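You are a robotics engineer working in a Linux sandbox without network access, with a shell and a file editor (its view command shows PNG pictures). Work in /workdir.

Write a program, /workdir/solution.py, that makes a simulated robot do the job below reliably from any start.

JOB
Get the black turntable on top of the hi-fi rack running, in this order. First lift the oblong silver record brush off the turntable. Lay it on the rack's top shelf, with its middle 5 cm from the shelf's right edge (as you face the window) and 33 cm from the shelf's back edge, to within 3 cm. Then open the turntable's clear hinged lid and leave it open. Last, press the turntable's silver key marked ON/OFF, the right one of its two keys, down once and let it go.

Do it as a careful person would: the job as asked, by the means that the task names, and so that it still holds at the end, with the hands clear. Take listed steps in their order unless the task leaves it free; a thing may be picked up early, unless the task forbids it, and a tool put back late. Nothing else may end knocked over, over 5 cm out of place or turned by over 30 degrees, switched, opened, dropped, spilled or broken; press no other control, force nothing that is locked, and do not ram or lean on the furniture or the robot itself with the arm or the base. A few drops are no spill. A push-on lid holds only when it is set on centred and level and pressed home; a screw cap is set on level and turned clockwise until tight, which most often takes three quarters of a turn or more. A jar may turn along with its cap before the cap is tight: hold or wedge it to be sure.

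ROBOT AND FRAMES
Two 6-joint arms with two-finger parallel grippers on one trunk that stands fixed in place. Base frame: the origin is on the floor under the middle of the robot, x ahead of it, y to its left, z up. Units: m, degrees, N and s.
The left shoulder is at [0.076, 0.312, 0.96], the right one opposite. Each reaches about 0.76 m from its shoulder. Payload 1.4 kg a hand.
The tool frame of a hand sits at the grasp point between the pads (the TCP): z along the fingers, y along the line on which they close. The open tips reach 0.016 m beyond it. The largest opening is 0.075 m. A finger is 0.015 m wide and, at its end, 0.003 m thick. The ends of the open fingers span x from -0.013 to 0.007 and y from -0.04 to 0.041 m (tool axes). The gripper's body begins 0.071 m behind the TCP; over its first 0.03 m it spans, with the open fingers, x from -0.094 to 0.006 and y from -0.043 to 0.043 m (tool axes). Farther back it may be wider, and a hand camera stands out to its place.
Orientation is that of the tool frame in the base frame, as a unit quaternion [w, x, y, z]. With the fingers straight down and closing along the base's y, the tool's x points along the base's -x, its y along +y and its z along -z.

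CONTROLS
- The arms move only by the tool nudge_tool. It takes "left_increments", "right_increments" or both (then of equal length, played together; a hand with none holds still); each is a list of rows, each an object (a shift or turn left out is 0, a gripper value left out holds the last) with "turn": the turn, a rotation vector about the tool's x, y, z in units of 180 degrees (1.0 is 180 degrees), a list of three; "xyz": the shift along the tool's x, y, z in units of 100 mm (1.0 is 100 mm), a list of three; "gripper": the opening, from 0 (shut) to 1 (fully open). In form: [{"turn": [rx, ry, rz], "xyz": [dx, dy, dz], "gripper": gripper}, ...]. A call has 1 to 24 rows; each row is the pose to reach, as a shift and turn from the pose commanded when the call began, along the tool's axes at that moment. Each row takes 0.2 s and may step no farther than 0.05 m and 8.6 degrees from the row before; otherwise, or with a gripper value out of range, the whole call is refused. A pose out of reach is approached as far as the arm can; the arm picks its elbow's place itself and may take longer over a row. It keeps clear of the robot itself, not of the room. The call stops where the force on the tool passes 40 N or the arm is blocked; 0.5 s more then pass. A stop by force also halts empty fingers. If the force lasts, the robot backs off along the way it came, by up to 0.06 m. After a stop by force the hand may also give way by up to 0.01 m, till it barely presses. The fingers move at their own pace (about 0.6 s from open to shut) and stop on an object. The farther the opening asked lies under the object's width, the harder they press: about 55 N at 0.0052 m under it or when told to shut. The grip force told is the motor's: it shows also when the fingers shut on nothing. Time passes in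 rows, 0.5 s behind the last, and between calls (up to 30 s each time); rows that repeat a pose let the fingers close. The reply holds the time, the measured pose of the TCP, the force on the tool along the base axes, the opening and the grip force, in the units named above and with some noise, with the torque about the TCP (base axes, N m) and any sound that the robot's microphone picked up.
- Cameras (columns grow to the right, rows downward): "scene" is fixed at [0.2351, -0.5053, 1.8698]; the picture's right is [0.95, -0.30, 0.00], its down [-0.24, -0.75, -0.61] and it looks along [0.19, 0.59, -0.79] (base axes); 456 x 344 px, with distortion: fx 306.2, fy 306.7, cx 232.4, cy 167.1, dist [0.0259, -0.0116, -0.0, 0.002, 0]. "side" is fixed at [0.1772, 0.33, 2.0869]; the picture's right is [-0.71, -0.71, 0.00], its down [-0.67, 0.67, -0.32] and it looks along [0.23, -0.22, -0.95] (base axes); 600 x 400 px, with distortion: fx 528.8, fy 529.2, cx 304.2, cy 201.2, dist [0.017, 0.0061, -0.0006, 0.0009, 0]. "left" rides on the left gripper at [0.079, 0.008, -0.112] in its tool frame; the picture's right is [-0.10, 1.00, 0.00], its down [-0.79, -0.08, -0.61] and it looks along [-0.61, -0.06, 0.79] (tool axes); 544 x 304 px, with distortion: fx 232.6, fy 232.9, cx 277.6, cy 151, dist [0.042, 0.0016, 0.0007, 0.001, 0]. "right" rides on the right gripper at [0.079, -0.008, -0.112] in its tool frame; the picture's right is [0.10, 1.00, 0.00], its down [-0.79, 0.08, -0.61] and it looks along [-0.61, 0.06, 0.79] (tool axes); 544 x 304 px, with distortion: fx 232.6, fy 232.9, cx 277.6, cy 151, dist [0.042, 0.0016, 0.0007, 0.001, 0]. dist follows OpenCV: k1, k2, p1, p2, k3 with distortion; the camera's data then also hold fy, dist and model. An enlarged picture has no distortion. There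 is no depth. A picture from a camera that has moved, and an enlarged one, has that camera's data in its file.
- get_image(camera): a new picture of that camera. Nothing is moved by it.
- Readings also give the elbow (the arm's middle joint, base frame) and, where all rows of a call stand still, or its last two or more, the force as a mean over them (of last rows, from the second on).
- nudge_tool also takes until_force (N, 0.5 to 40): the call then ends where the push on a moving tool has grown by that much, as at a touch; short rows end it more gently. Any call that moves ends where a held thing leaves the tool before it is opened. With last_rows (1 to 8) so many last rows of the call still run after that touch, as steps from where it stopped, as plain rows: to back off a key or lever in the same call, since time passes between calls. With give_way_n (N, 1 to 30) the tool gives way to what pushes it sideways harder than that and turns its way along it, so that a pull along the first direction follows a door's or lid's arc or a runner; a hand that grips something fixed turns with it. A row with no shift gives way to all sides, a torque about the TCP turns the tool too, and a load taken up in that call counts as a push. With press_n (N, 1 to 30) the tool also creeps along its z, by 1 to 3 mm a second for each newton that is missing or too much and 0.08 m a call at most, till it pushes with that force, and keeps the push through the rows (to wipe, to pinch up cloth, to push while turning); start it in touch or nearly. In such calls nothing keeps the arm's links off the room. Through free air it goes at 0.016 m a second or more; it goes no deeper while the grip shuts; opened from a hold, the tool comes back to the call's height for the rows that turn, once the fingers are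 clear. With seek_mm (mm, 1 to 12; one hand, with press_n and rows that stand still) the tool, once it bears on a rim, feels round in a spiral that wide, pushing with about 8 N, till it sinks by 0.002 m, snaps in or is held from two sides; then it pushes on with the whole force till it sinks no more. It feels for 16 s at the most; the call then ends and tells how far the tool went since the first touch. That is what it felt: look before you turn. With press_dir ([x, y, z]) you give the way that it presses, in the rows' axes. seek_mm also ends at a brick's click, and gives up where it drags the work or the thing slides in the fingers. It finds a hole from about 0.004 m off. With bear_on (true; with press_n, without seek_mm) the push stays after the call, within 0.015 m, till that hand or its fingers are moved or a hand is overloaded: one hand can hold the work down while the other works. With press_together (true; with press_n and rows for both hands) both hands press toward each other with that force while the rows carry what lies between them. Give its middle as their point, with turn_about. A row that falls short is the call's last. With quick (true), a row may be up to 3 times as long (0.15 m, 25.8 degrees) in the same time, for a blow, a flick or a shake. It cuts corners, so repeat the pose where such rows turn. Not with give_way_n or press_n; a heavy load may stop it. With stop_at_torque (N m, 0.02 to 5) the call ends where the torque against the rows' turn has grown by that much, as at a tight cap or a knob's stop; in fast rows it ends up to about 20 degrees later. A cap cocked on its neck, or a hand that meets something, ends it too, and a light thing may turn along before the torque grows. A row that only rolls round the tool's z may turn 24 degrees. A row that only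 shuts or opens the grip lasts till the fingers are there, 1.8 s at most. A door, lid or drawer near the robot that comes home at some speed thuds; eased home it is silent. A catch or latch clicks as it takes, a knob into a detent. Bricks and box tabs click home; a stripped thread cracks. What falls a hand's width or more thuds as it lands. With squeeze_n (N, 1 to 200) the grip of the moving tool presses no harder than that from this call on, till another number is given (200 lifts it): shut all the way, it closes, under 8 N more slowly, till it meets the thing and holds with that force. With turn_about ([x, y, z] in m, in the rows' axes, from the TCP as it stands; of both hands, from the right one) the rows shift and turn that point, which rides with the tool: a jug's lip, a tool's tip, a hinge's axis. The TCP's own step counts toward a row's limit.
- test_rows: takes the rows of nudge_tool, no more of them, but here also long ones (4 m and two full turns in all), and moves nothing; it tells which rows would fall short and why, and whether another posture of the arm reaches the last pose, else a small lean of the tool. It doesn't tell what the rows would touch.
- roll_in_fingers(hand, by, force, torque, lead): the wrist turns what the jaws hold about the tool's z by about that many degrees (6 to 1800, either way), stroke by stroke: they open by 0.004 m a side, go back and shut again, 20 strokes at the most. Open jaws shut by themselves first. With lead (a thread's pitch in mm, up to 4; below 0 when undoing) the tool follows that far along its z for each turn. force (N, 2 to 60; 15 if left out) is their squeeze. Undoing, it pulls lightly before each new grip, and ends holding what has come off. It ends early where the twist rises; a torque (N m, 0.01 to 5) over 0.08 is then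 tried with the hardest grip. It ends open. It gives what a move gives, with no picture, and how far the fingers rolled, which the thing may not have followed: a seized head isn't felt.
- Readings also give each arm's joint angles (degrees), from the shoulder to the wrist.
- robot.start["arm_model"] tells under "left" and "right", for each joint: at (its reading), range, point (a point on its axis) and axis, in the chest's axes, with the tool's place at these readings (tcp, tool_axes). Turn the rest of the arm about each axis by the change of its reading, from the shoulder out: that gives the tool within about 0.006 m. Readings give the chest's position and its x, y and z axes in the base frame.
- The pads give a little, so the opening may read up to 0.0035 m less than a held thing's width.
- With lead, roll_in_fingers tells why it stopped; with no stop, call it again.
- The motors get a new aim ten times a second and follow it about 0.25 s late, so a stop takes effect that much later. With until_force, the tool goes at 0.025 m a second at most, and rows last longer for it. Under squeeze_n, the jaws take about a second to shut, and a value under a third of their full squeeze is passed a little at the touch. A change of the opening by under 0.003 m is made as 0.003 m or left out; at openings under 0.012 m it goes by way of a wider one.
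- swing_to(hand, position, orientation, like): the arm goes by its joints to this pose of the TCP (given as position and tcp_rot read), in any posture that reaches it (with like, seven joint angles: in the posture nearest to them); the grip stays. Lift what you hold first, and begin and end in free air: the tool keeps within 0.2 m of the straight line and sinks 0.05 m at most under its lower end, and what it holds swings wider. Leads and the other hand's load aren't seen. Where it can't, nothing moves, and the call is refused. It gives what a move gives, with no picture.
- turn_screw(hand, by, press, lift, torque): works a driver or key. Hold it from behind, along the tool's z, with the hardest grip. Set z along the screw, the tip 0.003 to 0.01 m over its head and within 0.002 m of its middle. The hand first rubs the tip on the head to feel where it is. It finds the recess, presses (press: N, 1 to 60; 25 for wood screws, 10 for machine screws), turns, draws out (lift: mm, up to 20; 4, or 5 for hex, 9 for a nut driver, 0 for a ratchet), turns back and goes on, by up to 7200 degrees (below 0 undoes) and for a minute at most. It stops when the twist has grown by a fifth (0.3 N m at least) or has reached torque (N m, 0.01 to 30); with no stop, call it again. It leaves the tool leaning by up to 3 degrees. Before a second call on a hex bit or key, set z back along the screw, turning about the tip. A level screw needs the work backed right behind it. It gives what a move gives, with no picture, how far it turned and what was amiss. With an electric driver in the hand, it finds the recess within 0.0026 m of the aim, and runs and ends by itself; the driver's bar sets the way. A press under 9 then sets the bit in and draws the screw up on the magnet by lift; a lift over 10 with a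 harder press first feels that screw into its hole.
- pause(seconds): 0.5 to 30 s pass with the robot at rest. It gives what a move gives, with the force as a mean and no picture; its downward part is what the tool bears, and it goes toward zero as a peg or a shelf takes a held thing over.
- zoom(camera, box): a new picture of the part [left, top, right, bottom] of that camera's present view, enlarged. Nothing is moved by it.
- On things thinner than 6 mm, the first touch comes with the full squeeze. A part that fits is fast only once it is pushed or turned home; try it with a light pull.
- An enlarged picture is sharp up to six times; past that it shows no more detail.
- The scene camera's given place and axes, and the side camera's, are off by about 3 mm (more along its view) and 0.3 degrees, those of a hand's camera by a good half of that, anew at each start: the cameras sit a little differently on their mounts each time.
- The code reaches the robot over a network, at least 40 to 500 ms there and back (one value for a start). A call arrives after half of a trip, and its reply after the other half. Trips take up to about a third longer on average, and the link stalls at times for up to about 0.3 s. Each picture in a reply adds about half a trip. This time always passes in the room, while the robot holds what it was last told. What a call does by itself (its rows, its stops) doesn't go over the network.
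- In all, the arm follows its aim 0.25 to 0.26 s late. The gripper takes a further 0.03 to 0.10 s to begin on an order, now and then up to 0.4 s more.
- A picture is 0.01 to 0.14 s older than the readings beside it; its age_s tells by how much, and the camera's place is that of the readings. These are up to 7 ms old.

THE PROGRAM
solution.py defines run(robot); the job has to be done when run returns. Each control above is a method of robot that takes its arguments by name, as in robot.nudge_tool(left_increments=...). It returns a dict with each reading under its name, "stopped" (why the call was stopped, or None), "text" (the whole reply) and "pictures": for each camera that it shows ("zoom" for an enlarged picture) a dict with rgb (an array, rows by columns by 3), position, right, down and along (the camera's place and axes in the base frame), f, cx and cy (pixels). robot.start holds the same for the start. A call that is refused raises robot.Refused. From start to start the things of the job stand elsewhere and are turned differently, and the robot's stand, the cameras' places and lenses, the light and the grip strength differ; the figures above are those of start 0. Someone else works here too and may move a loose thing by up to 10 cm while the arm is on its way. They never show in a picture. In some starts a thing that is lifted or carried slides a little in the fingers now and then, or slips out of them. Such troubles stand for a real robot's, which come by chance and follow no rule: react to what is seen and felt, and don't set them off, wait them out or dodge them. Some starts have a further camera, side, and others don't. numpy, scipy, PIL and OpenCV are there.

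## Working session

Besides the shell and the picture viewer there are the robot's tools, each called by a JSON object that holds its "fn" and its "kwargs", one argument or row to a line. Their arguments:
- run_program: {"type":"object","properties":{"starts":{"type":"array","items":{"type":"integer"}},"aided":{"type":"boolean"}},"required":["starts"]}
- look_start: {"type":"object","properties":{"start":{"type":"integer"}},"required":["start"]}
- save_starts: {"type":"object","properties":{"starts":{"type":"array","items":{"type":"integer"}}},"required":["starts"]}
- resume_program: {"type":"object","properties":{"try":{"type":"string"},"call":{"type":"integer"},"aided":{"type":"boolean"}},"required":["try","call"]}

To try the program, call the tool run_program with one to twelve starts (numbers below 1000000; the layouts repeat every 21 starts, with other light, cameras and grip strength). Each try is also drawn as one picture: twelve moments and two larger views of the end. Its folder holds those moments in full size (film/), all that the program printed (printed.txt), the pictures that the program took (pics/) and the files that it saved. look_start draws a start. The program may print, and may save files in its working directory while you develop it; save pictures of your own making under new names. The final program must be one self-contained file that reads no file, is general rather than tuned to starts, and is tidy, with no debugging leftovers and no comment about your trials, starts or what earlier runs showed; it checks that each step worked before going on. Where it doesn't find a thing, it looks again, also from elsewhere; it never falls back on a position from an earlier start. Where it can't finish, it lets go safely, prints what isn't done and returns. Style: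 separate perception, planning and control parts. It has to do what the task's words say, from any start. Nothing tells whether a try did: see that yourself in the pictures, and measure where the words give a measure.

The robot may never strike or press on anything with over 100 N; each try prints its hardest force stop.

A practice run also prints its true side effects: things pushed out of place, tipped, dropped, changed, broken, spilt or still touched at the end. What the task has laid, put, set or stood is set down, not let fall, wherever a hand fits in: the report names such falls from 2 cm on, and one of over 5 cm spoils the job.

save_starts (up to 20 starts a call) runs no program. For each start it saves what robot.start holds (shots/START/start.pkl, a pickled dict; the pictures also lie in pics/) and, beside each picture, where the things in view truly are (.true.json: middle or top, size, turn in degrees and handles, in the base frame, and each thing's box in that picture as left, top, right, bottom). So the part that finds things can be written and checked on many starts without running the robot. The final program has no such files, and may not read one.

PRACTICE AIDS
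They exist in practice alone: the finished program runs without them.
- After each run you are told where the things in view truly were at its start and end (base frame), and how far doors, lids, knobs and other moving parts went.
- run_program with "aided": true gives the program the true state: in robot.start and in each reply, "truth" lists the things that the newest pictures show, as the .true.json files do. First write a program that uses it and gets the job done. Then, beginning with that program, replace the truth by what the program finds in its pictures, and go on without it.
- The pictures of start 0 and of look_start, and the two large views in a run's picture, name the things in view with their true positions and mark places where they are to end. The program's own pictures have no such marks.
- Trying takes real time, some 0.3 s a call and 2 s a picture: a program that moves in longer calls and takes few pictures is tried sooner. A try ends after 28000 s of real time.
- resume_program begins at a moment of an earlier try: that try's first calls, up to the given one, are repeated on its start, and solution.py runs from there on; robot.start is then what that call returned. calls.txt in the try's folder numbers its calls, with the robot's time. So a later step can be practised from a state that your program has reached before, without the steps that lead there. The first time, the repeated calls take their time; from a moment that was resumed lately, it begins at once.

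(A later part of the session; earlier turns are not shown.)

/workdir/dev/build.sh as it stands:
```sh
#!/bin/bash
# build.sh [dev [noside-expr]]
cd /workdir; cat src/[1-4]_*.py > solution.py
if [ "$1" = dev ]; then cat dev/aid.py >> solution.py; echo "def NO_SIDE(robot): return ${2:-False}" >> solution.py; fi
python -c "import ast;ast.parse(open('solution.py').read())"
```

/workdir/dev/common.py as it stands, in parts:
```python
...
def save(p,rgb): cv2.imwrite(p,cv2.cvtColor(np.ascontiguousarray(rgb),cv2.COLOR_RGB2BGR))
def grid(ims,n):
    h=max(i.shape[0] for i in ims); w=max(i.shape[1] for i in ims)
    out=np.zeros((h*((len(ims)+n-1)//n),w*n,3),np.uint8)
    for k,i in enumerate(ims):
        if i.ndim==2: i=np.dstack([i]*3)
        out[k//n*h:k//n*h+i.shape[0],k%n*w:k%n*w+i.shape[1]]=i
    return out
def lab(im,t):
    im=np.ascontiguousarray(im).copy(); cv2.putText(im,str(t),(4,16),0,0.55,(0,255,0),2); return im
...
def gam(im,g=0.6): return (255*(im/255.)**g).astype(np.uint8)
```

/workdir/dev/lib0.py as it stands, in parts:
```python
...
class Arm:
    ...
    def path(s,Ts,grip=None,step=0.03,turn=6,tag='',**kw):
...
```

View /workdir/v/show.png

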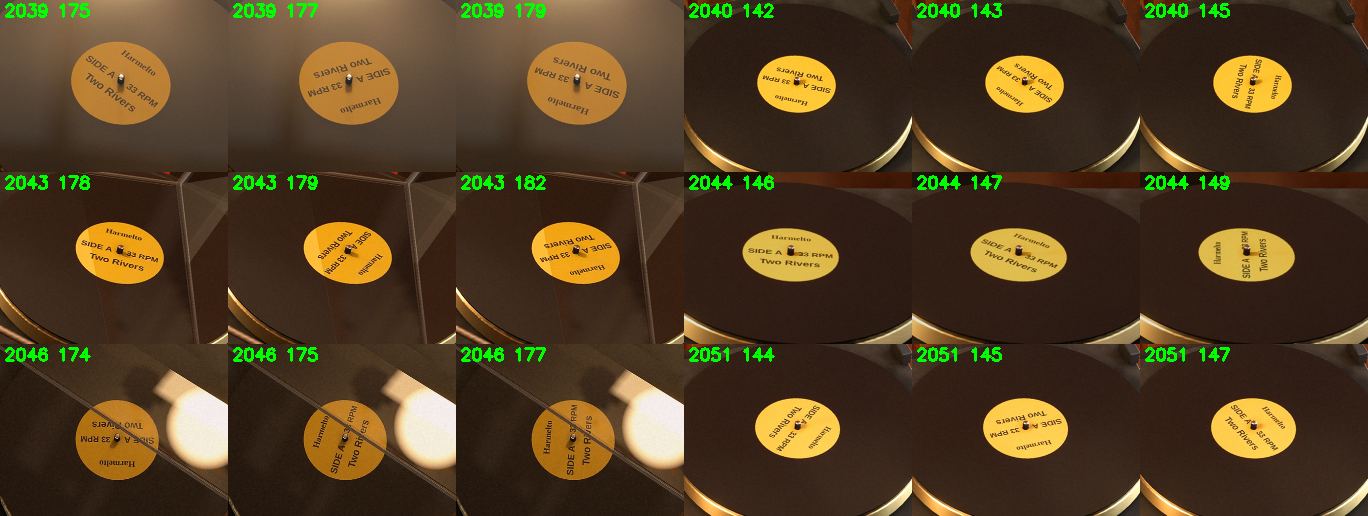

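{"fn": "run_program", "kwargs": {
  "starts": [2050,2052,2053,2054,2055,2056,2057,2066,2068],
  "aided": false
}}

```text
start 2050: the program ran to its end; ended at 197 s after 132 calls; force stops 0; side effects: none; picture: runs/031_start2050/film.png
truly, at the start (base frame, m): carbon record brush middle [0.482, 0.271, 1.062], turned 0.0 degrees; turntable lid middle [0.571, 0.254, 1.028], turned to -0.0 degrees (shut 0.0, open 75.0); black turntable start key middle [0.415, 0.089, 0.98], slid to -0.0 (shut 0.0, open 0.002); brass weight middle [0.415, 0.436, 0.986], turned -90.0 degrees; fir cone middle [0.451, -0.478, 0.967], turned -96.0 degrees; stylus box lid middle [0.459, 0.537, 0.916], turned to -0.0 degrees (shut 0.0, open 105.0); stylus box middle [0.46, 0.537, 0.899], turned -90.0 degrees; right speaker grille middle [0.373, -0.549, 0.639], turned -102.0 degrees; black turntable speed key middle [0.415, 0.129, 0.98], slid to -0.0 (shut 0.0, open 0.002); right loudspeaker middle [0.491, -0.574, 0.638], turned -102.0 degrees; red ornament middle [0.4, 0.001, 0.649], turned -90.0 degrees; record middle [0.59, 0.304, 0.995], turned -90.0 degrees; black turntable platter middle [0.59, 0.304, 0.981], turned to -0.0 degrees (shut 0.0, open 360.0); disc player power key middle [0.398, 0.435, 0.675], slid to -0.0 (shut 0.0, open 0.002); disc player next key middle [0.398, 0.066, 0.701], slid to -0.0 (shut 0.0, open 0.002); disc tray middle [0.491, 0.375, 0.726], slid to 0.0 (shut 0.0, open 0.15)
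truly, at the end (base frame, m): carbon record brush middle [0.479, -0.046, 0.904], turned 16.0 degrees; turntable lid middle [0.756, 0.254, 1.188], turned to 72.7 degrees (shut 0.0, open 75.0); black turntable start key middle [0.415, 0.089, 0.98], slid to -0.0 (shut 0.0, open 0.002); fir cone middle [0.399, -0.605, 0.965], turned 76.0 degrees; fir cone middle [0.451, -0.478, 0.967], turned -96.0 degrees; brass weight middle [0.415, 0.436, 0.986], turned -90.0 degrees; stylus box lid middle [0.459, 0.537, 0.916], turned to -0.0 degrees (shut 0.0, open 105.0); stylus box middle [0.46, 0.537, 0.899], turned -90.0 degrees; right speaker grille middle [0.373, -0.549, 0.639], turned -102.0 degrees
truly, parts that move: turntable lid turns from 0 (shut) to 75 (open) degrees: -0 at the start, -0 to 72.7 on the way, 72.7 at the end; black turntable start key slides from 0 (shut) to 2 (open) mm: -0 at the start, -0 to 2 on the way, -0 at the end; stylus box lid turns from 0 (shut) to 105 (open) degrees: -0 at the start, -0 to -0 on the way, -0 at the end; black turntable speed key slides from 0 (shut) to 2 (open) mm: -0 at the start, -0 to -0 on the way, -0 at the end; black turntable platter turns from 0 (shut) to 360 (open) degrees: -0 at the start, -0 to 855.8 on the way, 855.8 at the end; disc player power key slides from 0 (shut) to 2 (open) mm: -0 at the start, -0 to -0 on the way, -0 at the end; disc player next key slides from 0 (shut) to 2 (open) mm: -0 at the start, -0 to -0 on the way, -0 at the end; disc tray slides from 0 (shut) to 150 (open) mm: 0 at the start, 0 to 0 on the way, 0 at the end
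Done: the brush lies on the shelf, the lid is open and the turntable runs.

start 2052: the program ran to its end; ended at 215 s after 126 calls; force stops 0; side effects: none; picture: runs/031_start2052/film.png
truly, at the start (base frame, m): carbon record brush middle [0.459, 0.093, 1.062], turned 0.0 degrees; turntable lid middle [0.571, 0.254, 1.028], turned to -0.0 degrees (shut 0.0, open 75.0); black turntable start key middle [0.415, 0.089, 0.98], slid to -0.0 (shut 0.0, open 0.002); brass weight middle [0.415, 0.436, 0.986], turned -90.0 degrees; fir cone middle [0.451, -0.478, 0.967], turned -96.0 degrees; stylus box lid middle [0.459, 0.537, 0.916], turned to -0.0 degrees (shut 0.0, open 105.0); stylus box middle [0.46, 0.537, 0.899], turned -90.0 degrees; fir cone middle [0.399, -0.605, 0.965], turned 76.0 degrees; right speaker grille middle [0.373, -0.549, 0.639], turned -102.0 degrees; black turntable speed key middle [0.415, 0.129, 0.98], slid to -0.0 (shut 0.0, open 0.002); right loudspeaker middle [0.491, -0.574, 0.638], turned -102.0 degrees; red ornament middle [0.4, 0.001, 0.649], turned -90.0 degrees; record middle [0.59, 0.304, 0.995], turned -90.0 degrees; black turntable platter middle [0.59, 0.304, 0.981], turned to -0.0 degrees (shut 0.0, open 360.0); disc player power key middle [0.398, 0.435, 0.675], slid to -0.0 (shut 0.0, open 0.002); disc tray middle [0.491, 0.375, 0.726], slid to 0.0 (shut 0.0, open 0.15)
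truly, at the end (base frame, m): carbon record brush middle [0.473, -0.043, 0.904], turned 25.0 degrees; turntable lid middle [0.761, 0.254, 1.188], turned to 74.1 degrees (shut 0.0, open 75.0); black turntable start key middle [0.415, 0.089, 0.98], slid to -0.0 (shut 0.0, open 0.002); fir cone middle [0.451, -0.478, 0.967], turned -96.0 degrees; brass weight middle [0.415, 0.436, 0.986], turned -90.0 degrees; fir cone middle [0.399, -0.605, 0.965], turned 76.0 degrees; stylus box lid middle [0.459, 0.537, 0.916], turned to -0.0 degrees (shut 0.0, open 105.0); black turntable speed key middle [0.415, 0.129, 0.98], slid to -0.0 (shut 0.0, open 0.002)
truly, parts that move: turntable lid turns from 0 (shut) to 75 (open) degrees: -0 at the start, -0 to 74.1 on the way, 74.1 at the end; black turntable start key slides from 0 (shut) to 2 (open) mm: -0 at the start, -0 to 2 on the way, -0 at the end; stylus box lid turns from 0 (shut) to 105 (open) degrees: -0 at the start, -0 to -0 on the way, -0 at the end; black turntable speed key slides from 0 (shut) to 2 (open) mm: -0 at the start, -0 to -0 on the way, -0 at the end; black turntable platter turns from 0 (shut) to 360 (open) degrees: -0 at the start, -0 to 955.8 on the way, 955.8 at the end; disc player power key slides from 0 (shut) to 2 (open) mm: -0 at the start, -0 to -0 on the way, -0 at the end; disc tray slides from 0 (shut) to 150 (open) mm: 0 at the start, 0 to 0 on the way, 0 at the end; disc player next key slides from 0 (shut) to 2 (open) mm: -0 at the start, -0 to -0 on the way, -0 at the end
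Done: the brush lies on the shelf, the lid is open and the turntable runs.

start 2053: the program ran to its end; ended at 208 s after 134 calls; force stops 0; side effects: none; picture: runs/031_start2053/film.png
truly, at the start (base frame, m): carbon record brush middle [0.541, -0.115, 1.062], turned -45.0 degrees; turntable lid middle [0.654, -0.154, 1.028], turned to -0.0 degrees (shut 0.0, open 75.0); black turntable start key middle [0.427, -0.16, 0.98], slid to -0.0 (shut 0.0, open 0.002); red ornament middle [0.354, -0.211, 0.649], turned -135.0 degrees; black turntable cue lever middle [0.57, -0.324, 0.985], turned to -0.0 degrees (shut 0.0, open 50.0); black turntable speed key middle [0.455, -0.132, 0.98], slid to -0.0 (shut 0.0, open 0.002); fir cone middle [0.051, -0.587, 0.967], turned -141.0 degrees; disc player stop key middle [0.453, -0.11, 0.701], slid to -0.0 (shut 0.0, open 0.002); black turntable arm tube middle [0.629, -0.341, 1.022], turned to -0.1 degrees (shut 0.0, open 14.0); brass weight middle [0.672, 0.086, 0.986], turned -135.0 degrees; black turntable tonearm middle [0.634, -0.346, 1.016], turned to -0.0 degrees (shut 0.0, open 51.0); fir cone middle [0.619, -0.004, 0.791], turned -131.0 degrees; disc player pause key middle [0.479, -0.083, 0.701], slid to -0.0 (shut 0.0, open 0.002); disc player open key middle [0.543, -0.02, 0.701], slid to -0.0 (shut 0.0, open 0.002); disc player play key middle [0.508, -0.055, 0.701], slid to -0.0 (shut 0.0, open 0.002); stylus box middle [0.776, 0.125, 0.899], turned -135.0 degrees
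truly, at the end (base frame, m): carbon record brush middle [0.381, -0.295, 0.904], turned -20.0 degrees; turntable lid middle [0.79, -0.289, 1.188], turned to 74.7 degrees (shut 0.0, open 75.0); black turntable start key middle [0.427, -0.16, 0.98], slid to -0.0 (shut 0.0, open 0.002); fir cone middle [-0.075, -0.639, 0.965], turned 31.0 degrees; fir cone middle [0.051, -0.587, 0.967], turned -141.0 degrees; right speaker grille middle [-0.053, -0.581, 0.639], turned -147.0 degrees; brass weight middle [0.672, 0.086, 0.986], turned -135.0 degrees; right loudspeaker middle [0.012, -0.682, 0.638], turned -147.0 degrees
truly, parts that move: turntable lid turns from 0 (shut) to 75 (open) degrees: -0 at the start, -0 to 74.7 on the way, 74.7 at the end; black turntable start key slides from 0 (shut) to 2 (open) mm: -0 at the start, -0 to 2 on the way, -0 at the end; black turntable cue lever turns from 0 (shut) to 50 (open) degrees: -0 at the start, -0 to -0 on the way, -0 at the end; black turntable speed key slides from 0 (shut) to 2 (open) mm: -0 at the start, -0 to -0 on the way, -0 at the end; disc player stop key slides from 0 (shut) to 2 (open) mm: -0 at the start, -0 to -0 on the way, -0 at the end; black turntable arm tube turns from 0 (shut) to 14 (open) degrees: -0.1 at the start, -0.1 to -0.1 on the way, -0.1 at the end; black turntable tonearm turns from 0 (shut) to 51 (open) degrees: -0 at the start, -0 to -0 on the way, 0 at the end; disc player pause key slides from 0 (shut) to 2 (open) mm: -0 at the start, -0 to -0 on the way, -0 at the end
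Done: the brush lies on the shelf, the lid is open and the turntable runs.

start 2054: the program ran to its end; ended at 167 s after 128 calls; force stops 0; side effects: none; picture: runs/031_start2054/film.png
truly, at the start (base frame, m): carbon record brush middle [0.513, 0.053, 1.062], turned 0.0 degrees; turntable lid middle [0.571, 0.254, 1.028], turned to -0.0 degrees (shut 0.0, open 75.0); black turntable start key middle [0.415, 0.089, 0.98], slid to -0.0 (shut 0.0, open 0.002); brass weight middle [0.415, 0.436, 0.986], turned -90.0 degrees; fir cone middle [0.451, -0.478, 0.967], turned -96.0 degrees; stylus box lid middle [0.459, 0.537, 0.916], turned to -0.0 degrees (shut 0.0, open 105.0); stylus box middle [0.46, 0.537, 0.899], turned -90.0 degrees; fir cone middle [0.399, -0.605, 0.965], turned 76.0 degrees; right speaker grille middle [0.373, -0.549, 0.639], turned -102.0 degrees; right loudspeaker middle [0.491, -0.574, 0.638], turned -102.0 degrees; red ornament middle [0.4, 0.001, 0.649], turned -90.0 degrees; black turntable speed key middle [0.415, 0.129, 0.98], slid to -0.0 (shut 0.0, open 0.002); record middle [0.59, 0.304, 0.995], turned -90.0 degrees; black turntable platter middle [0.59, 0.304, 0.981], turned to -0.0 degrees (shut 0.0, open 360.0); disc player power key middle [0.398, 0.435, 0.675], slid to -0.0 (shut 0.0, open 0.002); disc player next key middle [0.398, 0.066, 0.701], slid to -0.0 (shut 0.0, open 0.002)
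truly, at the end (base frame, m): carbon record brush middle [0.464, -0.043, 0.904], turned 26.0 degrees; turntable lid middle [0.755, 0.254, 1.187], turned to 72.4 degrees (shut 0.0, open 75.0); black turntable start key middle [0.415, 0.089, 0.98], slid to -0.0 (shut 0.0, open 0.002); fir cone middle [0.451, -0.478, 0.967], turned -96.0 degrees; brass weight middle [0.415, 0.436, 0.986], turned -90.0 degrees; fir cone middle [0.399, -0.605, 0.965], turned 76.0 degrees; stylus box lid middle [0.459, 0.537, 0.916], turned to -0.0 degrees (shut 0.0, open 105.0); black turntable speed key middle [0.415, 0.129, 0.98], slid to -0.0 (shut 0.0, open 0.002)
truly, parts that move: turntable lid turns from 0 (shut) to 75 (open) degrees: -0 at the start, -0 to 72.4 on the way, 72.4 at the end; black turntable start key slides from 0 (shut) to 2 (open) mm: -0 at the start, -0 to 2 on the way, -0 at the end; stylus box lid turns from 0 (shut) to 105 (open) degrees: -0 at the start, -0 to -0 on the way, -0 at the end; black turntable speed key slides from 0 (shut) to 2 (open) mm: -0 at the start, -0 to -0 on the way, -0 at the end; black turntable platter turns from 0 (shut) to 360 (open) degrees: -0 at the start, -0 to 807.8 on the way, 807.8 at the end; disc player power key slides from 0 (shut) to 2 (open) mm: -0 at the start, -0 to -0 on the way, -0 at the end; disc player next key slides from 0 (shut) to 2 (open) mm: -0 at the start, -0 to -0 on the way, -0 at the end; disc player back key slides from 0 (shut) to 2 (open) mm: -0 at the start, -0 to -0 on the way, -0 at the end
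Done: the brush lies on the shelf, the lid is open and the turntable runs.

start 2055: the program ran to its end; ended at 196 s after 133 calls; force stops 0; side effects: none; picture: runs/031_start2055/film.png
truly, at the start (base frame, m): carbon record brush middle [0.504, 0.085, 1.062], turned 0.0 degrees; turntable lid middle [0.571, 0.254, 1.028], turned to -0.0 degrees (shut 0.0, open 75.0); black turntable start key middle [0.415, 0.089, 0.98], slid to -0.0 (shut 0.0, open 0.002); brass weight middle [0.415, 0.436, 0.986], turned -90.0 degrees; fir cone middle [0.451, -0.478, 0.967], turned -96.0 degrees; stylus box lid middle [0.459, 0.537, 0.916], turned to -0.0 degrees (shut 0.0, open 105.0); stylus box middle [0.46, 0.537, 0.899], turned -90.0 degrees; fir cone middle [0.399, -0.605, 0.965], turned 76.0 degrees; right speaker grille middle [0.373, -0.549, 0.639], turned -102.0 degrees; right loudspeaker middle [0.491, -0.574, 0.638], turned -102.0 degrees; red ornament middle [0.4, 0.001, 0.649], turned -90.0 degrees; black turntable speed key middle [0.415, 0.129, 0.98], slid to -0.0 (shut 0.0, open 0.002); disc player power key middle [0.398, 0.435, 0.675], slid to -0.0 (shut 0.0, open 0.002); record middle [0.59, 0.304, 0.995], turned -90.0 degrees; black turntable platter middle [0.59, 0.304, 0.981], turned to -0.0 degrees (shut 0.0, open 360.0); disc player next key middle [0.398, 0.066, 0.701], slid to -0.0 (shut 0.0, open 0.002)
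truly, at the end (base frame, m): carbon record brush middle [0.475, -0.053, 0.904], turned 14.0 degrees; turntable lid middle [0.746, 0.254, 1.186], turned to 69.8 degrees (shut 0.0, open 75.0); black turntable start key middle [0.415, 0.089, 0.98], slid to -0.0 (shut 0.0, open 0.002); fir cone middle [0.451, -0.478, 0.967], turned -96.0 degrees; fir cone middle [0.399, -0.605, 0.965], turned 76.0 degrees; brass weight middle [0.415, 0.436, 0.986], turned -90.0 degrees; stylus box lid middle [0.459, 0.537, 0.916], turned to -0.0 degrees (shut 0.0, open 105.0); stylus box middle [0.46, 0.537, 0.899], turned -90.0 degrees; black turntable speed key middle [0.415, 0.129, 0.98], slid to -0.0 (shut 0.0, open 0.002)
truly, parts that move: turntable lid turns from 0 (shut) to 75 (open) degrees: -0 at the start, -0 to 69.8 on the way, 69.8 at the end; black turntable start key slides from 0 (shut) to 2 (open) mm: -0 at the start, -0 to 2 on the way, -0 at the end; stylus box lid turns from 0 (shut) to 105 (open) degrees: -0 at the start, -0 to -0 on the way, -0 at the end; black turntable speed key slides from 0 (shut) to 2 (open) mm: -0 at the start, -0 to -0 on the way, -0 at the end; disc player power key slides from 0 (shut) to 2 (open) mm: -0 at the start, -0 to -0 on the way, -0 at the end; black turntable platter turns from 0 (shut) to 360 (open) degrees: -0 at the start, -0 to 899.8 on the way, 899.8 at the end; disc player next key slides from 0 (shut) to 2 (open) mm: -0 at the start, -0 to -0 on the way, -0 at the end; disc player back key slides from 0 (shut) to 2 (open) mm: -0 at the start, -0 to -0 on the way, -0 at the end
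Done: the brush lies on the shelf, the lid is open and the turntable runs.

start 2056: the program ran to its end; ended at 488 s after 356 calls; force stops 0; side effects: none; picture: runs/031_start2056/film.png
truly, at the start (base frame, m): carbon record brush middle [0.575, 0.05, 1.062], turned 0.0 degrees; turntable lid middle [0.621, 0.204, 1.028], turned to -0.0 degrees (shut 0.0, open 75.0); black turntable start key middle [0.465, 0.039, 0.98], slid to -0.0 (shut 0.0, open 0.002); brass weight middle [0.465, 0.386, 0.986], turned -90.0 degrees; fir cone middle [0.501, -0.528, 0.967], turned -96.0 degrees; stylus box lid middle [0.509, 0.487, 0.916], turned to -0.0 degrees (shut 0.0, open 105.0); stylus box middle [0.51, 0.487, 0.899], turned -90.0 degrees; red ornament middle [0.45, -0.049, 0.649], turned -90.0 degrees; disc player next key middle [0.448, 0.016, 0.701], slid to -0.0 (shut 0.0, open 0.002); right speaker grille middle [0.423, -0.599, 0.639], turned -102.0 degrees; black turntable speed key middle [0.465, 0.079, 0.98], slid to -0.0 (shut 0.0, open 0.002); disc player back key middle [0.448, 0.052, 0.701], slid to -0.0 (shut 0.0, open 0.002); disc player power key middle [0.448, 0.385, 0.675], slid to -0.0 (shut 0.0, open 0.002); right loudspeaker middle [0.541, -0.624, 0.638], turned -102.0 degrees; disc player stop key middle [0.448, 0.092, 0.701], slid to -0.0 (shut 0.0, open 0.002); black turntable cue lever middle [0.682, 0.024, 0.985], turned to -0.0 degrees (shut 0.0, open 50.0)
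truly, at the end (base frame, m): carbon record brush middle [0.525, -0.09, 0.9], turned 25.0 degrees; turntable lid middle [0.805, 0.204, 1.187], turned to 72.4 degrees (shut 0.0, open 75.0); black turntable start key middle [0.465, 0.039, 0.98], slid to -0.0 (shut 0.0, open 0.002); fir cone middle [0.501, -0.528, 0.967], turned -96.0 degrees; brass weight middle [0.465, 0.386, 0.986], turned -90.0 degrees; fir cone middle [0.449, -0.655, 0.965], turned 76.0 degrees; stylus box lid middle [0.509, 0.487, 0.916], turned to -0.0 degrees (shut 0.0, open 105.0); stylus box middle [0.51, 0.487, 0.899], turned -90.0 degrees
truly, parts that move: turntable lid turns from 0 (shut) to 75 (open) degrees: -0 at the start, -0 to 72.4 on the way, 72.4 at the end; black turntable start key slides from 0 (shut) to 2 (open) mm: -0 at the start, -0 to 2 on the way, -0 at the end; stylus box lid turns from 0 (shut) to 105 (open) degrees: -0 at the start, -0 to -0 on the way, -0 at the end; disc player next key slides from 0 (shut) to 2 (open) mm: -0 at the start, -0 to -0 on the way, -0 at the end; black turntable speed key slides from 0 (shut) to 2 (open) mm: -0 at the start, -0 to -0 on the way, -0 at the end; disc player back key slides from 0 (shut) to 2 (open) mm: -0 at the start, -0 to -0 on the way, -0 at the end; disc player power key slides from 0 (shut) to 2 (open) mm: -0 at the start, -0 to -0 on the way, -0 at the end; disc player stop key slides from 0 (shut) to 2 (open) mm: -0 at the start, -0 to -0 on the way, -0 at the end
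Done: the brush lies on the shelf, the lid is open and the turntable runs.

start 2057: the program ran to its end; ended at 262 s after 180 calls; force stops 0; side effects: none; picture: runs/031_start2057/film.png
truly, at the start (base frame, m): carbon record brush middle [0.611, 0.077, 1.062], turned 0.0 degrees; turntable lid middle [0.621, 0.204, 1.028], turned to -0.0 degrees (shut 0.0, open 75.0); black turntable start key middle [0.465, 0.039, 0.98], slid to -0.0 (shut 0.0, open 0.002); brass weight middle [0.465, 0.386, 0.986], turned -90.0 degrees; fir cone middle [0.501, -0.528, 0.967], turned -96.0 degrees; stylus box lid middle [0.509, 0.487, 0.916], turned to -0.0 degrees (shut 0.0, open 105.0); stylus box middle [0.51, 0.487, 0.899], turned -90.0 degrees; red ornament middle [0.45, -0.049, 0.649], turned -90.0 degrees; disc player next key middle [0.448, 0.016, 0.701], slid to -0.0 (shut 0.0, open 0.002); fir cone middle [0.449, -0.655, 0.965], turned 76.0 degrees; right speaker grille middle [0.423, -0.599, 0.639], turned -102.0 degrees; black turntable speed key middle [0.465, 0.079, 0.98], slid to -0.0 (shut 0.0, open 0.002); disc player back key middle [0.448, 0.052, 0.701], slid to -0.0 (shut 0.0, open 0.002); disc player power key middle [0.448, 0.385, 0.675], slid to -0.0 (shut 0.0, open 0.002); right loudspeaker middle [0.541, -0.624, 0.638], turned -102.0 degrees; disc player stop key middle [0.448, 0.092, 0.701], slid to -0.0 (shut 0.0, open 0.002)
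truly, at the end (base frame, m): carbon record brush middle [0.516, -0.094, 0.904], turned 25.0 degrees; turntable lid middle [0.795, 0.204, 1.186], turned to 69.5 degrees (shut 0.0, open 75.0); black turntable start key middle [0.465, 0.039, 0.98], slid to -0.0 (shut 0.0, open 0.002); fir cone middle [0.501, -0.528, 0.967], turned -96.0 degrees; brass weight middle [0.465, 0.386, 0.986], turned -90.0 degrees; stylus box lid middle [0.509, 0.487, 0.916], turned to -0.0 degrees (shut 0.0, open 105.0); fir cone middle [0.449, -0.655, 0.965], turned 76.0 degrees; black turntable speed key middle [0.465, 0.079, 0.98], slid to -0.0 (shut 0.0, open 0.002)
truly, parts that move: turntable lid turns from 0 (shut) to 75 (open) degrees: -0 at the start, -0 to 69.5 on the way, 69.5 at the end; black turntable start key slides from 0 (shut) to 2 (open) mm: -0 at the start, -0 to 2 on the way, -0 at the end; stylus box lid turns from 0 (shut) to 105 (open) degrees: -0 at the start, -0 to -0 on the way, -0 at the end; disc player next key slides from 0 (shut) to 2 (open) mm: -0 at the start, -0 to -0 on the way, -0 at the end; black turntable speed key slides from 0 (shut) to 2 (open) mm: -0 at the start, -0 to -0 on the way, -0 at the end; disc player back key slides from 0 (shut) to 2 (open) mm: -0 at the start, -0 to -0 on the way, -0 at the end; disc player power key slides from 0 (shut) to 2 (open) mm: -0 at the start, -0 to -0 on the way, -0 at the end; disc player stop key slides from 0 (shut) to 2 (open) mm: -0 at the start, -0 to -0 on the way, -0 at the end
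the left arm stopped: stopped in row 9 (left hand): the held thing left the tool; the commanded pose is now the measured one
Done: the brush lies on the shelf, the lid is open and the turntable runs.

start 2066: the program ran to its end; ended at 201 s after 130 calls; force stops 0; side effects: none; picture: runs/031_start2066/film.png
truly, at the start (base frame, m): carbon record brush middle [0.554, -0.119, 1.062], turned -45.0 degrees; turntable lid middle [0.654, -0.154, 1.028], turned to -0.0 degrees (shut 0.0, open 75.0); black turntable start key middle [0.427, -0.16, 0.98], slid to -0.0 (shut 0.0, open 0.002); red ornament middle [0.354, -0.211, 0.649], turned -135.0 degrees; black turntable cue lever middle [0.57, -0.324, 0.985], turned to -0.0 degrees (shut 0.0, open 50.0); black turntable speed key middle [0.455, -0.132, 0.98], slid to -0.0 (shut 0.0, open 0.002); fir cone middle [0.051, -0.587, 0.967], turned -141.0 degrees; brass weight middle [0.672, 0.086, 0.986], turned -135.0 degrees; black turntable arm tube middle [0.629, -0.341, 1.022], turned to -0.1 degrees (shut 0.0, open 14.0); black turntable tonearm middle [0.634, -0.346, 1.016], turned to -0.0 degrees (shut 0.0, open 51.0); fir cone middle [0.619, -0.004, 0.791], turned -131.0 degrees; disc player pause key middle [0.479, -0.083, 0.701], slid to -0.0 (shut 0.0, open 0.002); disc player open key middle [0.543, -0.02, 0.701], slid to -0.0 (shut 0.0, open 0.002); disc player play key middle [0.508, -0.055, 0.701], slid to -0.0 (shut 0.0, open 0.002); stylus box middle [0.776, 0.125, 0.899], turned -135.0 degrees; stylus box lid middle [0.775, 0.126, 0.916], turned to -0.0 degrees (shut 0.0, open 105.0)
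truly, at the end (base frame, m): carbon record brush middle [0.376, -0.289, 0.904], turned -19.0 degrees; turntable lid middle [0.785, -0.284, 1.187], turned to 72.5 degrees (shut 0.0, open 75.0); black turntable start key middle [0.427, -0.16, 0.98], slid to -0.0 (shut 0.0, open 0.002); fir cone middle [0.051, -0.587, 0.967], turned -141.0 degrees; fir cone middle [-0.075, -0.639, 0.965], turned 31.0 degrees; black turntable cue lever middle [0.57, -0.324, 0.985], turned to -0.0 degrees (shut 0.0, open 50.0); black turntable arm tube middle [0.629, -0.341, 1.022], turned to -0.1 degrees (shut 0.0, open 14.0); brass weight middle [0.672, 0.086, 0.986], turned -135.0 degrees; black turntable speed key middle [0.455, -0.132, 0.98], slid to -0.0 (shut 0.0, open 0.002); black turntable tonearm middle [0.634, -0.346, 1.016], turned to 0.0 degrees (shut 0.0, open 51.0)
truly, parts that move: turntable lid turns from 0 (shut) to 75 (open) degrees: -0 at the start, -0 to 72.5 on the way, 72.5 at the end; black turntable start key slides from 0 (shut) to 2 (open) mm: -0 at the start, -0 to 2 on the way, -0 at the end; black turntable cue lever turns from 0 (shut) to 50 (open) degrees: -0 at the start, -0 to -0 on the way, -0 at the end; black turntable speed key slides from 0 (shut) to 2 (open) mm: -0 at the start, -0 to -0 on the way, -0 at the end; black turntable arm tube turns from 0 (shut) to 14 (open) degrees: -0.1 at the start, -0.1 to -0.1 on the way, -0.1 at the end; black turntable tonearm turns from 0 (shut) to 51 (open) degrees: -0 at the start, -0 to -0 on the way, 0 at the end; disc player pause key slides from 0 (shut) to 2 (open) mm: -0 at the start, -0 to -0 on the way, -0 at the end; disc player open key slides from 0 (shut) to 2 (open) mm: -0 at the start, -0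 to -0 on the way, -0 at the end
Done: the brush lies on the shelf, the lid is open and the turntable runs.

start 2068: the program ran to its end; ended at 162 s after 125 calls; force stops 0; side effects: none; picture: runs/031_start2068/film.png
truly, at the start (base frame, m): carbon record brush middle [0.558, 0.074, 1.062], turned 0.0 degrees; turntable lid middle [0.621, 0.204, 1.028], turned to -0.0 degrees (shut 0.0, open 75.0); black turntable start key middle [0.465, 0.039, 0.98], slid to -0.0 (shut 0.0, open 0.002); brass weight middle [0.465, 0.386, 0.986], turned -90.0 degrees; fir cone middle [0.501, -0.528, 0.967], turned -96.0 degrees; stylus box lid middle [0.509, 0.487, 0.916], turned to -0.0 degrees (shut 0.0, open 105.0); stylus box middle [0.51, 0.487, 0.899], turned -90.0 degrees; red ornament middle [0.45, -0.049, 0.649], turned -90.0 degrees; disc player next key middle [0.448, 0.016, 0.701], slid to -0.0 (shut 0.0, open 0.002); right speaker grille middle [0.423, -0.599, 0.639], turned -102.0 degrees; black turntable speed key middle [0.465, 0.079, 0.98], slid to -0.0 (shut 0.0, open 0.002); disc player back key middle [0.448, 0.052, 0.701], slid to -0.0 (shut 0.0, open 0.002); disc player power key middle [0.448, 0.385, 0.675], slid to -0.0 (shut 0.0, open 0.002); right loudspeaker middle [0.541, -0.624, 0.638], turned -102.0 degrees; disc player stop key middle [0.448, 0.092, 0.701], slid to -0.0 (shut 0.0, open 0.002); black turntable cue lever middle [0.682, 0.024, 0.985], turned to -0.0 degrees (shut 0.0, open 50.0)
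truly, at the end (base frame, m): carbon record brush middle [0.526, -0.091, 0.904], turned 29.0 degrees; turntable lid middle [0.804, 0.204, 1.187], turned to 72.0 degrees (shut 0.0, open 75.0); black turntable start key middle [0.465, 0.039, 0.98], slid to -0.0 (shut 0.0, open 0.002); fir cone middle [0.501, -0.528, 0.967], turned -96.0 degrees; brass weight middle [0.465, 0.386, 0.986], turned -90.0 degrees; stylus box lid middle [0.509, 0.487, 0.916], turned to -0.0 degrees (shut 0.0, open 105.0); fir cone middle [0.449, -0.655, 0.965], turned 76.0 degrees; stylus box middle [0.51, 0.487, 0.899], turned -90.0 degrees
truly, parts that move: turntable lid turns from 0 (shut) to 75 (open) degrees: -0 at the start, -0 to 72 on the way, 72 at the end; black turntable start key slides from 0 (shut) to 2 (open) mm: -0 at the start, -0 to 2 on the way, -0 at the end; stylus box lid turns from 0 (shut) to 105 (open) degrees: -0 at the start, -0 to -0 on the way, -0 at the end; disc player next key slides from 0 (shut) to 2 (open) mm: -0 at the start, -0 to -0 on the way, -0 at the end; black turntable speed key slides from 0 (shut) to 2 (open) mm: -0 at the start, -0 to -0 on the way, -0 at the end; disc player back key slides from 0 (shut) to 2 (open) mm: -0 at the start, -0 to -0 on the way, -0 at the end; disc player power key slides from 0 (shut) to 2 (open) mm: -0 at the start, -0 to -0 on the way, -0 at the end; disc player stop key slides from 0 (shut) to 2 (open) mm: -0 at the start, -0 to -0 on the way, -0 at the end
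Done: the brush lies on the shelf, the lid is open and the turntable runs.
```

```bash
cd /workdir; for d in runs/031*; do echo $d $(ls $d/pics | grep -E '_(left|right).png' | grep -v ^000 | sed 's/.png//;s/_left/L/;s/_right/R/' | tr '\n' ' '); done
python - <<'E'
import sys,glob,cv2,numpy as np,re,os
sys.path.insert(0,'/workdir/dev')
from common import *
fs=[f for f in sorted(glob.glob('/workdir/runs/031_start2056/pics/*.png')) if re.search('_(left|right)',f) and '000_' not in f]
save('/workdir/v/show.png',grid([lab(cv2.resize(cv2.imread(f)[:,:,::-1],(272,152)),os.path.basename(f)[:-4]) for f in fs[:-2]],6))
E
```

```text
runs/031_start2050 020L 024L 026L 045L 143L 145L
runs/031_start2052 017R 021R 023R 042R 136L 138L
runs/031_start2053 020R 024R 026R 044R 144R 146R
runs/031_start2054 017R 021R 023R 040R 135L 137L
runs/031_start2055 018L 022L 024L 042L 142L 144L
runs/031_start2056 017R 021R 023R 041R 047R 051R 053R 069R 075R 079R 081R 097R 103R 107R 109R 124R 130R 134R 136R 152R 157R 161R 163R 176R 182R 185R 187R 202R 207R 211R 213R 227R 233R 236R 238R 252R 257R 261R 263R 277R 282R 286R 288R 301R 384L 386L
runs/031_start2057 018L 022L 024L 038R 053L 057L 059L 075L 083R 086R 089R 105R 195L 198L
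runs/031_start2066 018R 022R 024R 044R 140R 143R
runs/031_start2068 017R 021R 023R 041R 132L 134L
```

View /workdir/v/show.png

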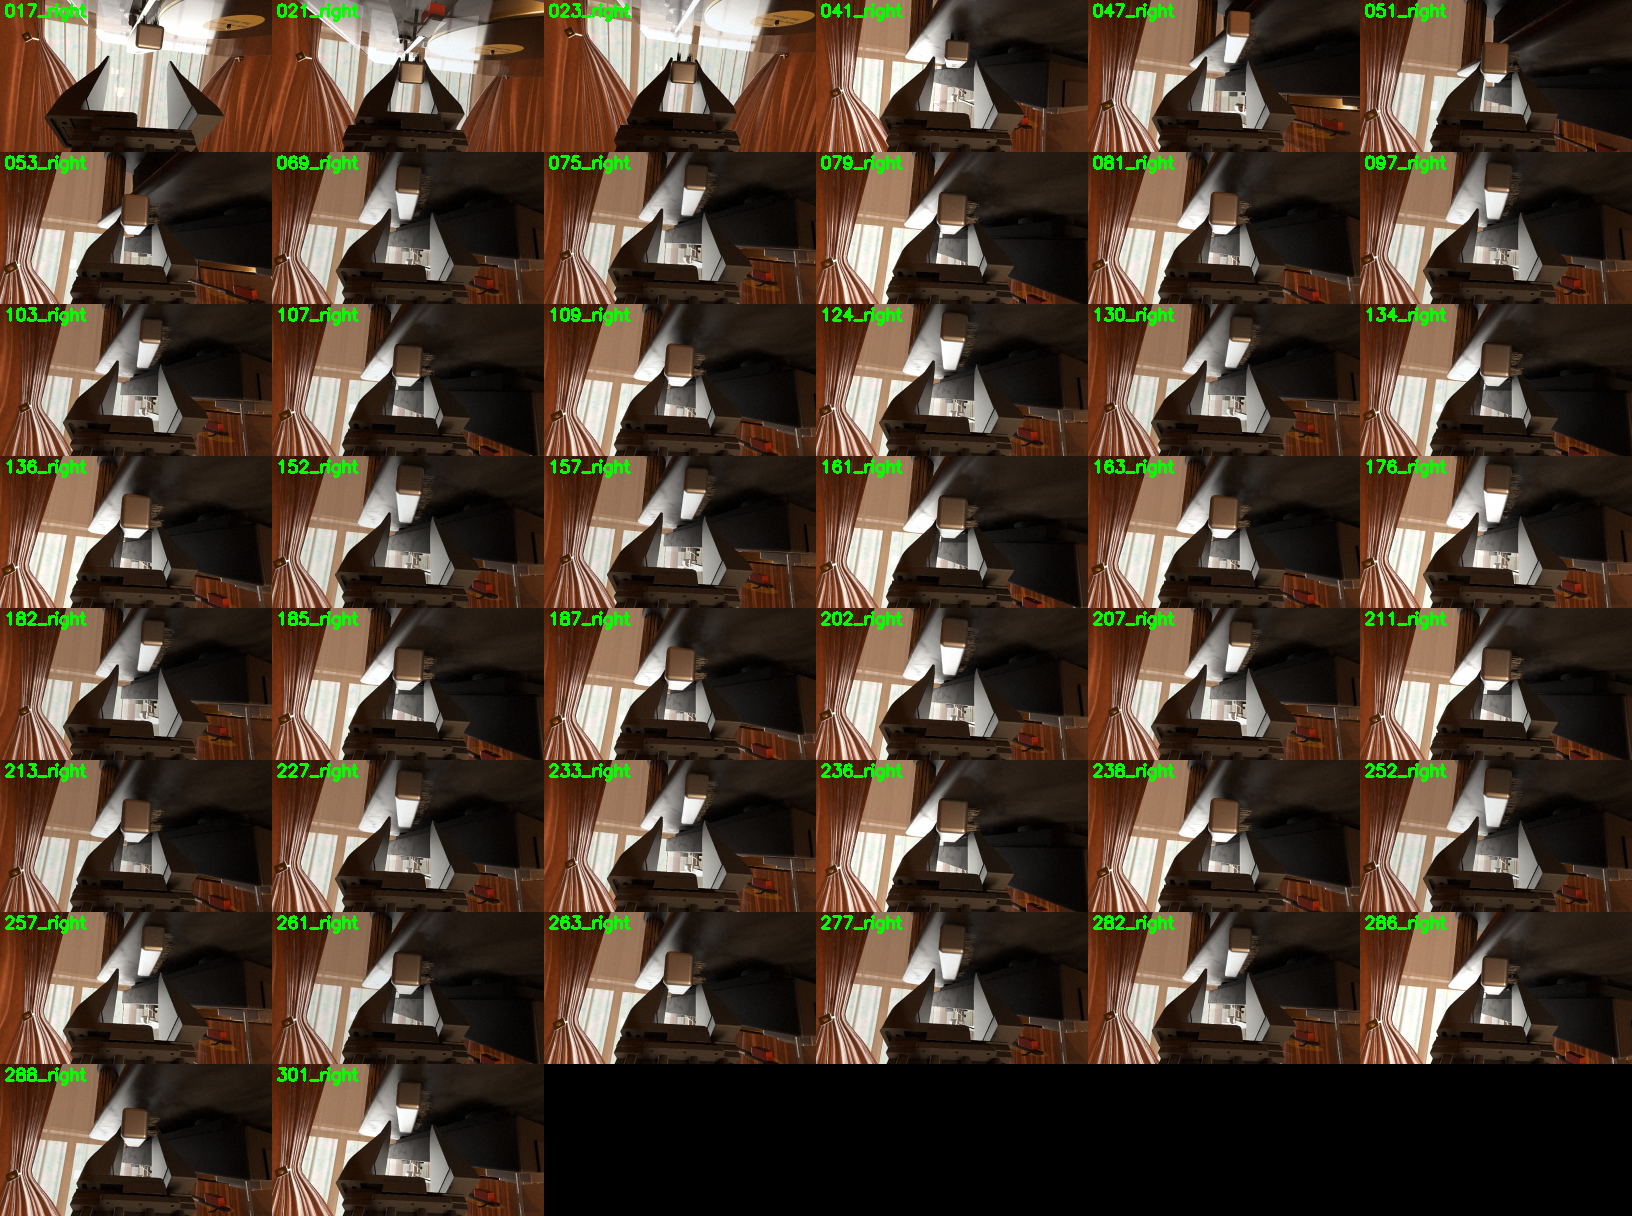

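View /workdir/runs/031_start2056/film.png

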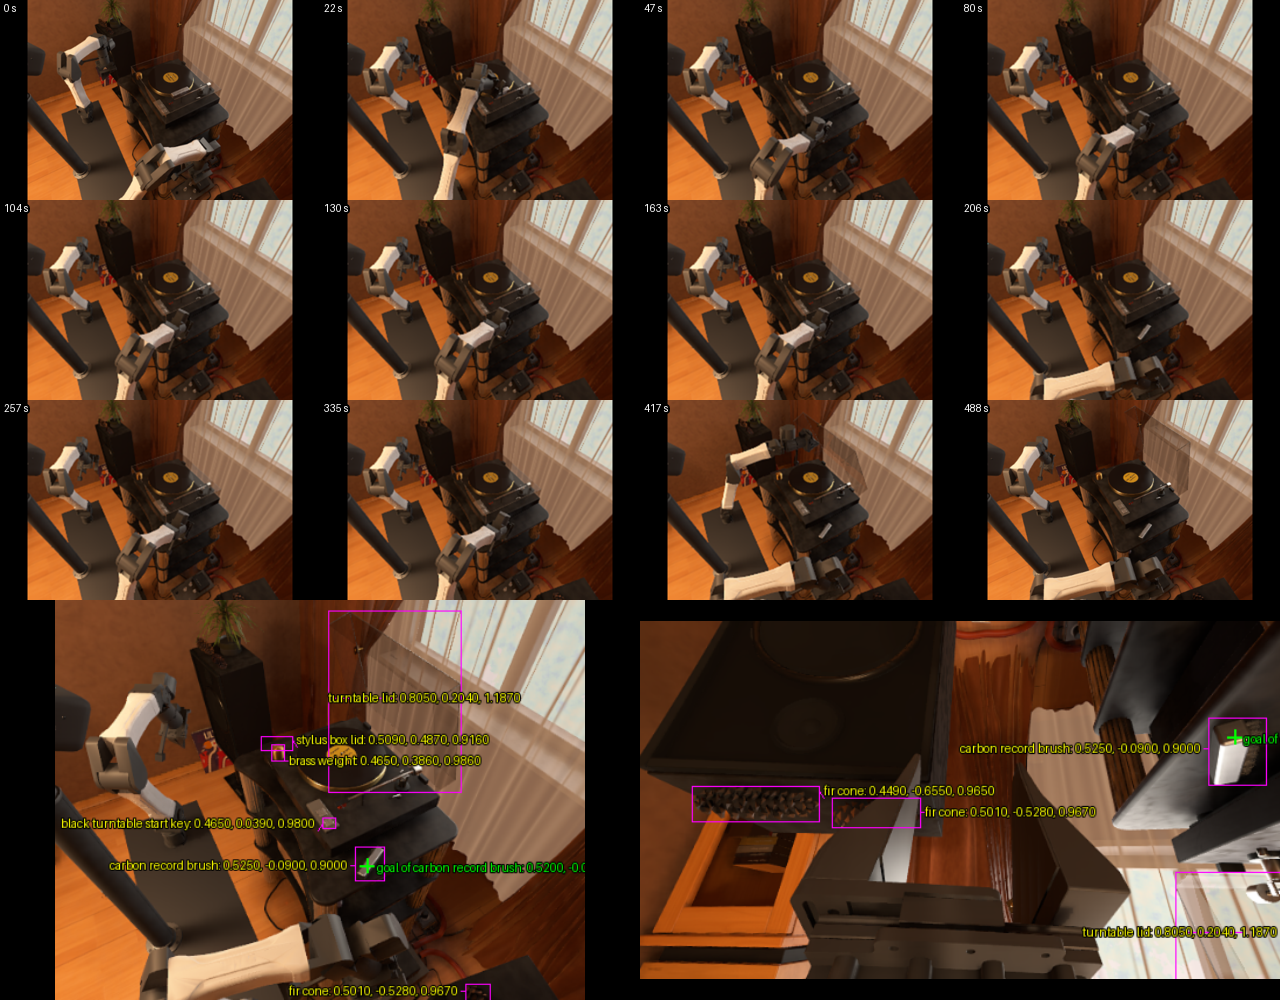

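```bash
cd /workdir; dev/build.sh dev
```

```text
(no output)
```

{"fn": "run_program", "kwargs": {
  "starts": [2056],
  "aided": true
}}

```text
start 2056: the program ran to its end; ended at 186 s after 125 calls; force stops 0; side effects: none; picture: runs/032_start2056/film.png
truly, at the start (base frame, m): carbon record brush middle [0.575, 0.05, 1.062], turned 0.0 degrees; turntable lid middle [0.621, 0.204, 1.028], turned to -0.0 degrees (shut 0.0, open 75.0); black turntable start key middle [0.465, 0.039, 0.98], slid to -0.0 (shut 0.0, open 0.002); brass weight middle [0.465, 0.386, 0.986], turned -90.0 degrees; fir cone middle [0.501, -0.528, 0.967], turned -96.0 degrees; stylus box lid middle [0.509, 0.487, 0.916], turned to -0.0 degrees (shut 0.0, open 105.0); stylus box middle [0.51, 0.487, 0.899], turned -90.0 degrees; red ornament middle [0.45, -0.049, 0.649], turned -90.0 degrees; disc player next key middle [0.448, 0.016, 0.701], slid to -0.0 (shut 0.0, open 0.002); right speaker grille middle [0.423, -0.599, 0.639], turned -102.0 degrees; black turntable speed key middle [0.465, 0.079, 0.98], slid to -0.0 (shut 0.0, open 0.002); disc player back key middle [0.448, 0.052, 0.701], slid to -0.0 (shut 0.0, open 0.002); disc player power key middle [0.448, 0.385, 0.675], slid to -0.0 (shut 0.0, open 0.002); right loudspeaker middle [0.541, -0.624, 0.638], turned -102.0 degrees; disc player stop key middle [0.448, 0.092, 0.701], slid to -0.0 (shut 0.0, open 0.002); black turntable cue lever middle [0.682, 0.024, 0.985], turned to -0.0 degrees (shut 0.0, open 50.0)
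truly, at the end (base frame, m): carbon record brush middle [0.531, -0.094, 0.904], turned 29.0 degrees; turntable lid middle [0.804, 0.204, 1.187], turned to 72.0 degrees (shut 0.0, open 75.0); black turntable start key middle [0.465, 0.039, 0.98], slid to -0.0 (shut 0.0, open 0.002); fir cone middle [0.501, -0.528, 0.967], turned -96.0 degrees; brass weight middle [0.465, 0.386, 0.986], turned -90.0 degrees; fir cone middle [0.449, -0.655, 0.965], turned 76.0 degrees; stylus box lid middle [0.509, 0.487, 0.916], turned to -0.0 degrees (shut 0.0, open 105.0); stylus box middle [0.51, 0.487, 0.899], turned -90.0 degrees
truly, parts that move: turntable lid turns from 0 (shut) to 75 (open) degrees: -0 at the start, -0 to 72 on the way, 72 at the end; black turntable start key slides from 0 (shut) to 2 (open) mm: -0 at the start, -0 to 2 on the way, -0 at the end; stylus box lid turns from 0 (shut) to 105 (open) degrees: -0 at the start, -0 to -0 on the way, -0 at the end; disc player next key slides from 0 (shut) to 2 (open) mm: -0 at the start, -0 to -0 on the way, -0 at the end; black turntable speed key slides from 0 (shut) to 2 (open) mm: -0 at the start, -0 to -0 on the way, -0 at the end; disc player back key slides from 0 (shut) to 2 (open) mm: -0 at the start, -0 to -0 on the way, -0 at the end; disc player power key slides from 0 (shut) to 2 (open) mm: -0 at the start, -0 to -0 on the way, -0 at the end; disc player stop key slides from 0 (shut) to 2 (open) mm: -0 at the start, -0 to -0 on the way, -0 at the end
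Done: the brush lies on the shelf, the lid is open and the turntable runs.
```

```bash
cd /workdir; cp dev/final_v3.py solution.py; sed -n 13,42p runs/031_start2056/calls.txt | tr '\n' ';'; python - <<'E'
import sys,glob,cv2,numpy as np,re,os
sys.path.insert(0,'/workdir/dev')
from common import *
d='/workdir/runs/031_start2056/pics/'
print([os.path.basename(f) for f in sorted(glob.glob(d+'0[4-7]*.png'))])
z=sorted(glob.glob(d+'04*_zoom.png'))[:2]
ims=[lab(gam(cv2.imread(f)[:,:,::-1],0.7)[:304,:456],os.path.basename(f)) for f in z]
ims+=[lab(cv2.resize(gam(cv2.imread(f)[:,:,::-1],0.7)[20:172,160:388],(456,304)),f[-26:]) for f in (d+'041_right.png',sorted(glob.glob('/workdir/runs/032_start2056/pics/0[34]*_right.png'))[-1])]
save('/workdir/v/show.png',grid(ims,2))
E
```

```text
13 22.1 s nudge_tool;14 22.3 s get_image;15 24.5 s nudge_tool;16 27.7 s nudge_tool;17 27.9 s get_image;18 29.4 s nudge_tool;19 29.6 s get_image;20 35.6 s nudge_tool;21 36.5 s nudge_tool;22 37.7 s nudge_tool;23 38.8 s nudge_tool;24 40.0 s nudge_tool;25 41.1 s nudge_tool;26 42.3 s nudge_tool;27 43.4 s nudge_tool;28 44.6 s nudge_tool;29 45.8 s nudge_tool;30 46.9 s nudge_tool;31 48.3 s nudge_tool;32 49.6 s nudge_tool;33 51.0 s nudge_tool;34 51.2 s get_image;35 54.9 s nudge_tool;36 55.2 s zoom;37 55.5 s zoom;38 59.4 s nudge_tool;39 59.7 s get_image;40 61.9 s nudge_tool;41 63.6 s nudge_tool;42 63.9 s get_image;['041_right.png', '044_zoom.png', '045_zoom.png', '047_right.png', '051_right.png', '053_right.png', '069_right.png', '072_zoom.png', '073_zoom.png', '075_right.png', '079_right.png']
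```

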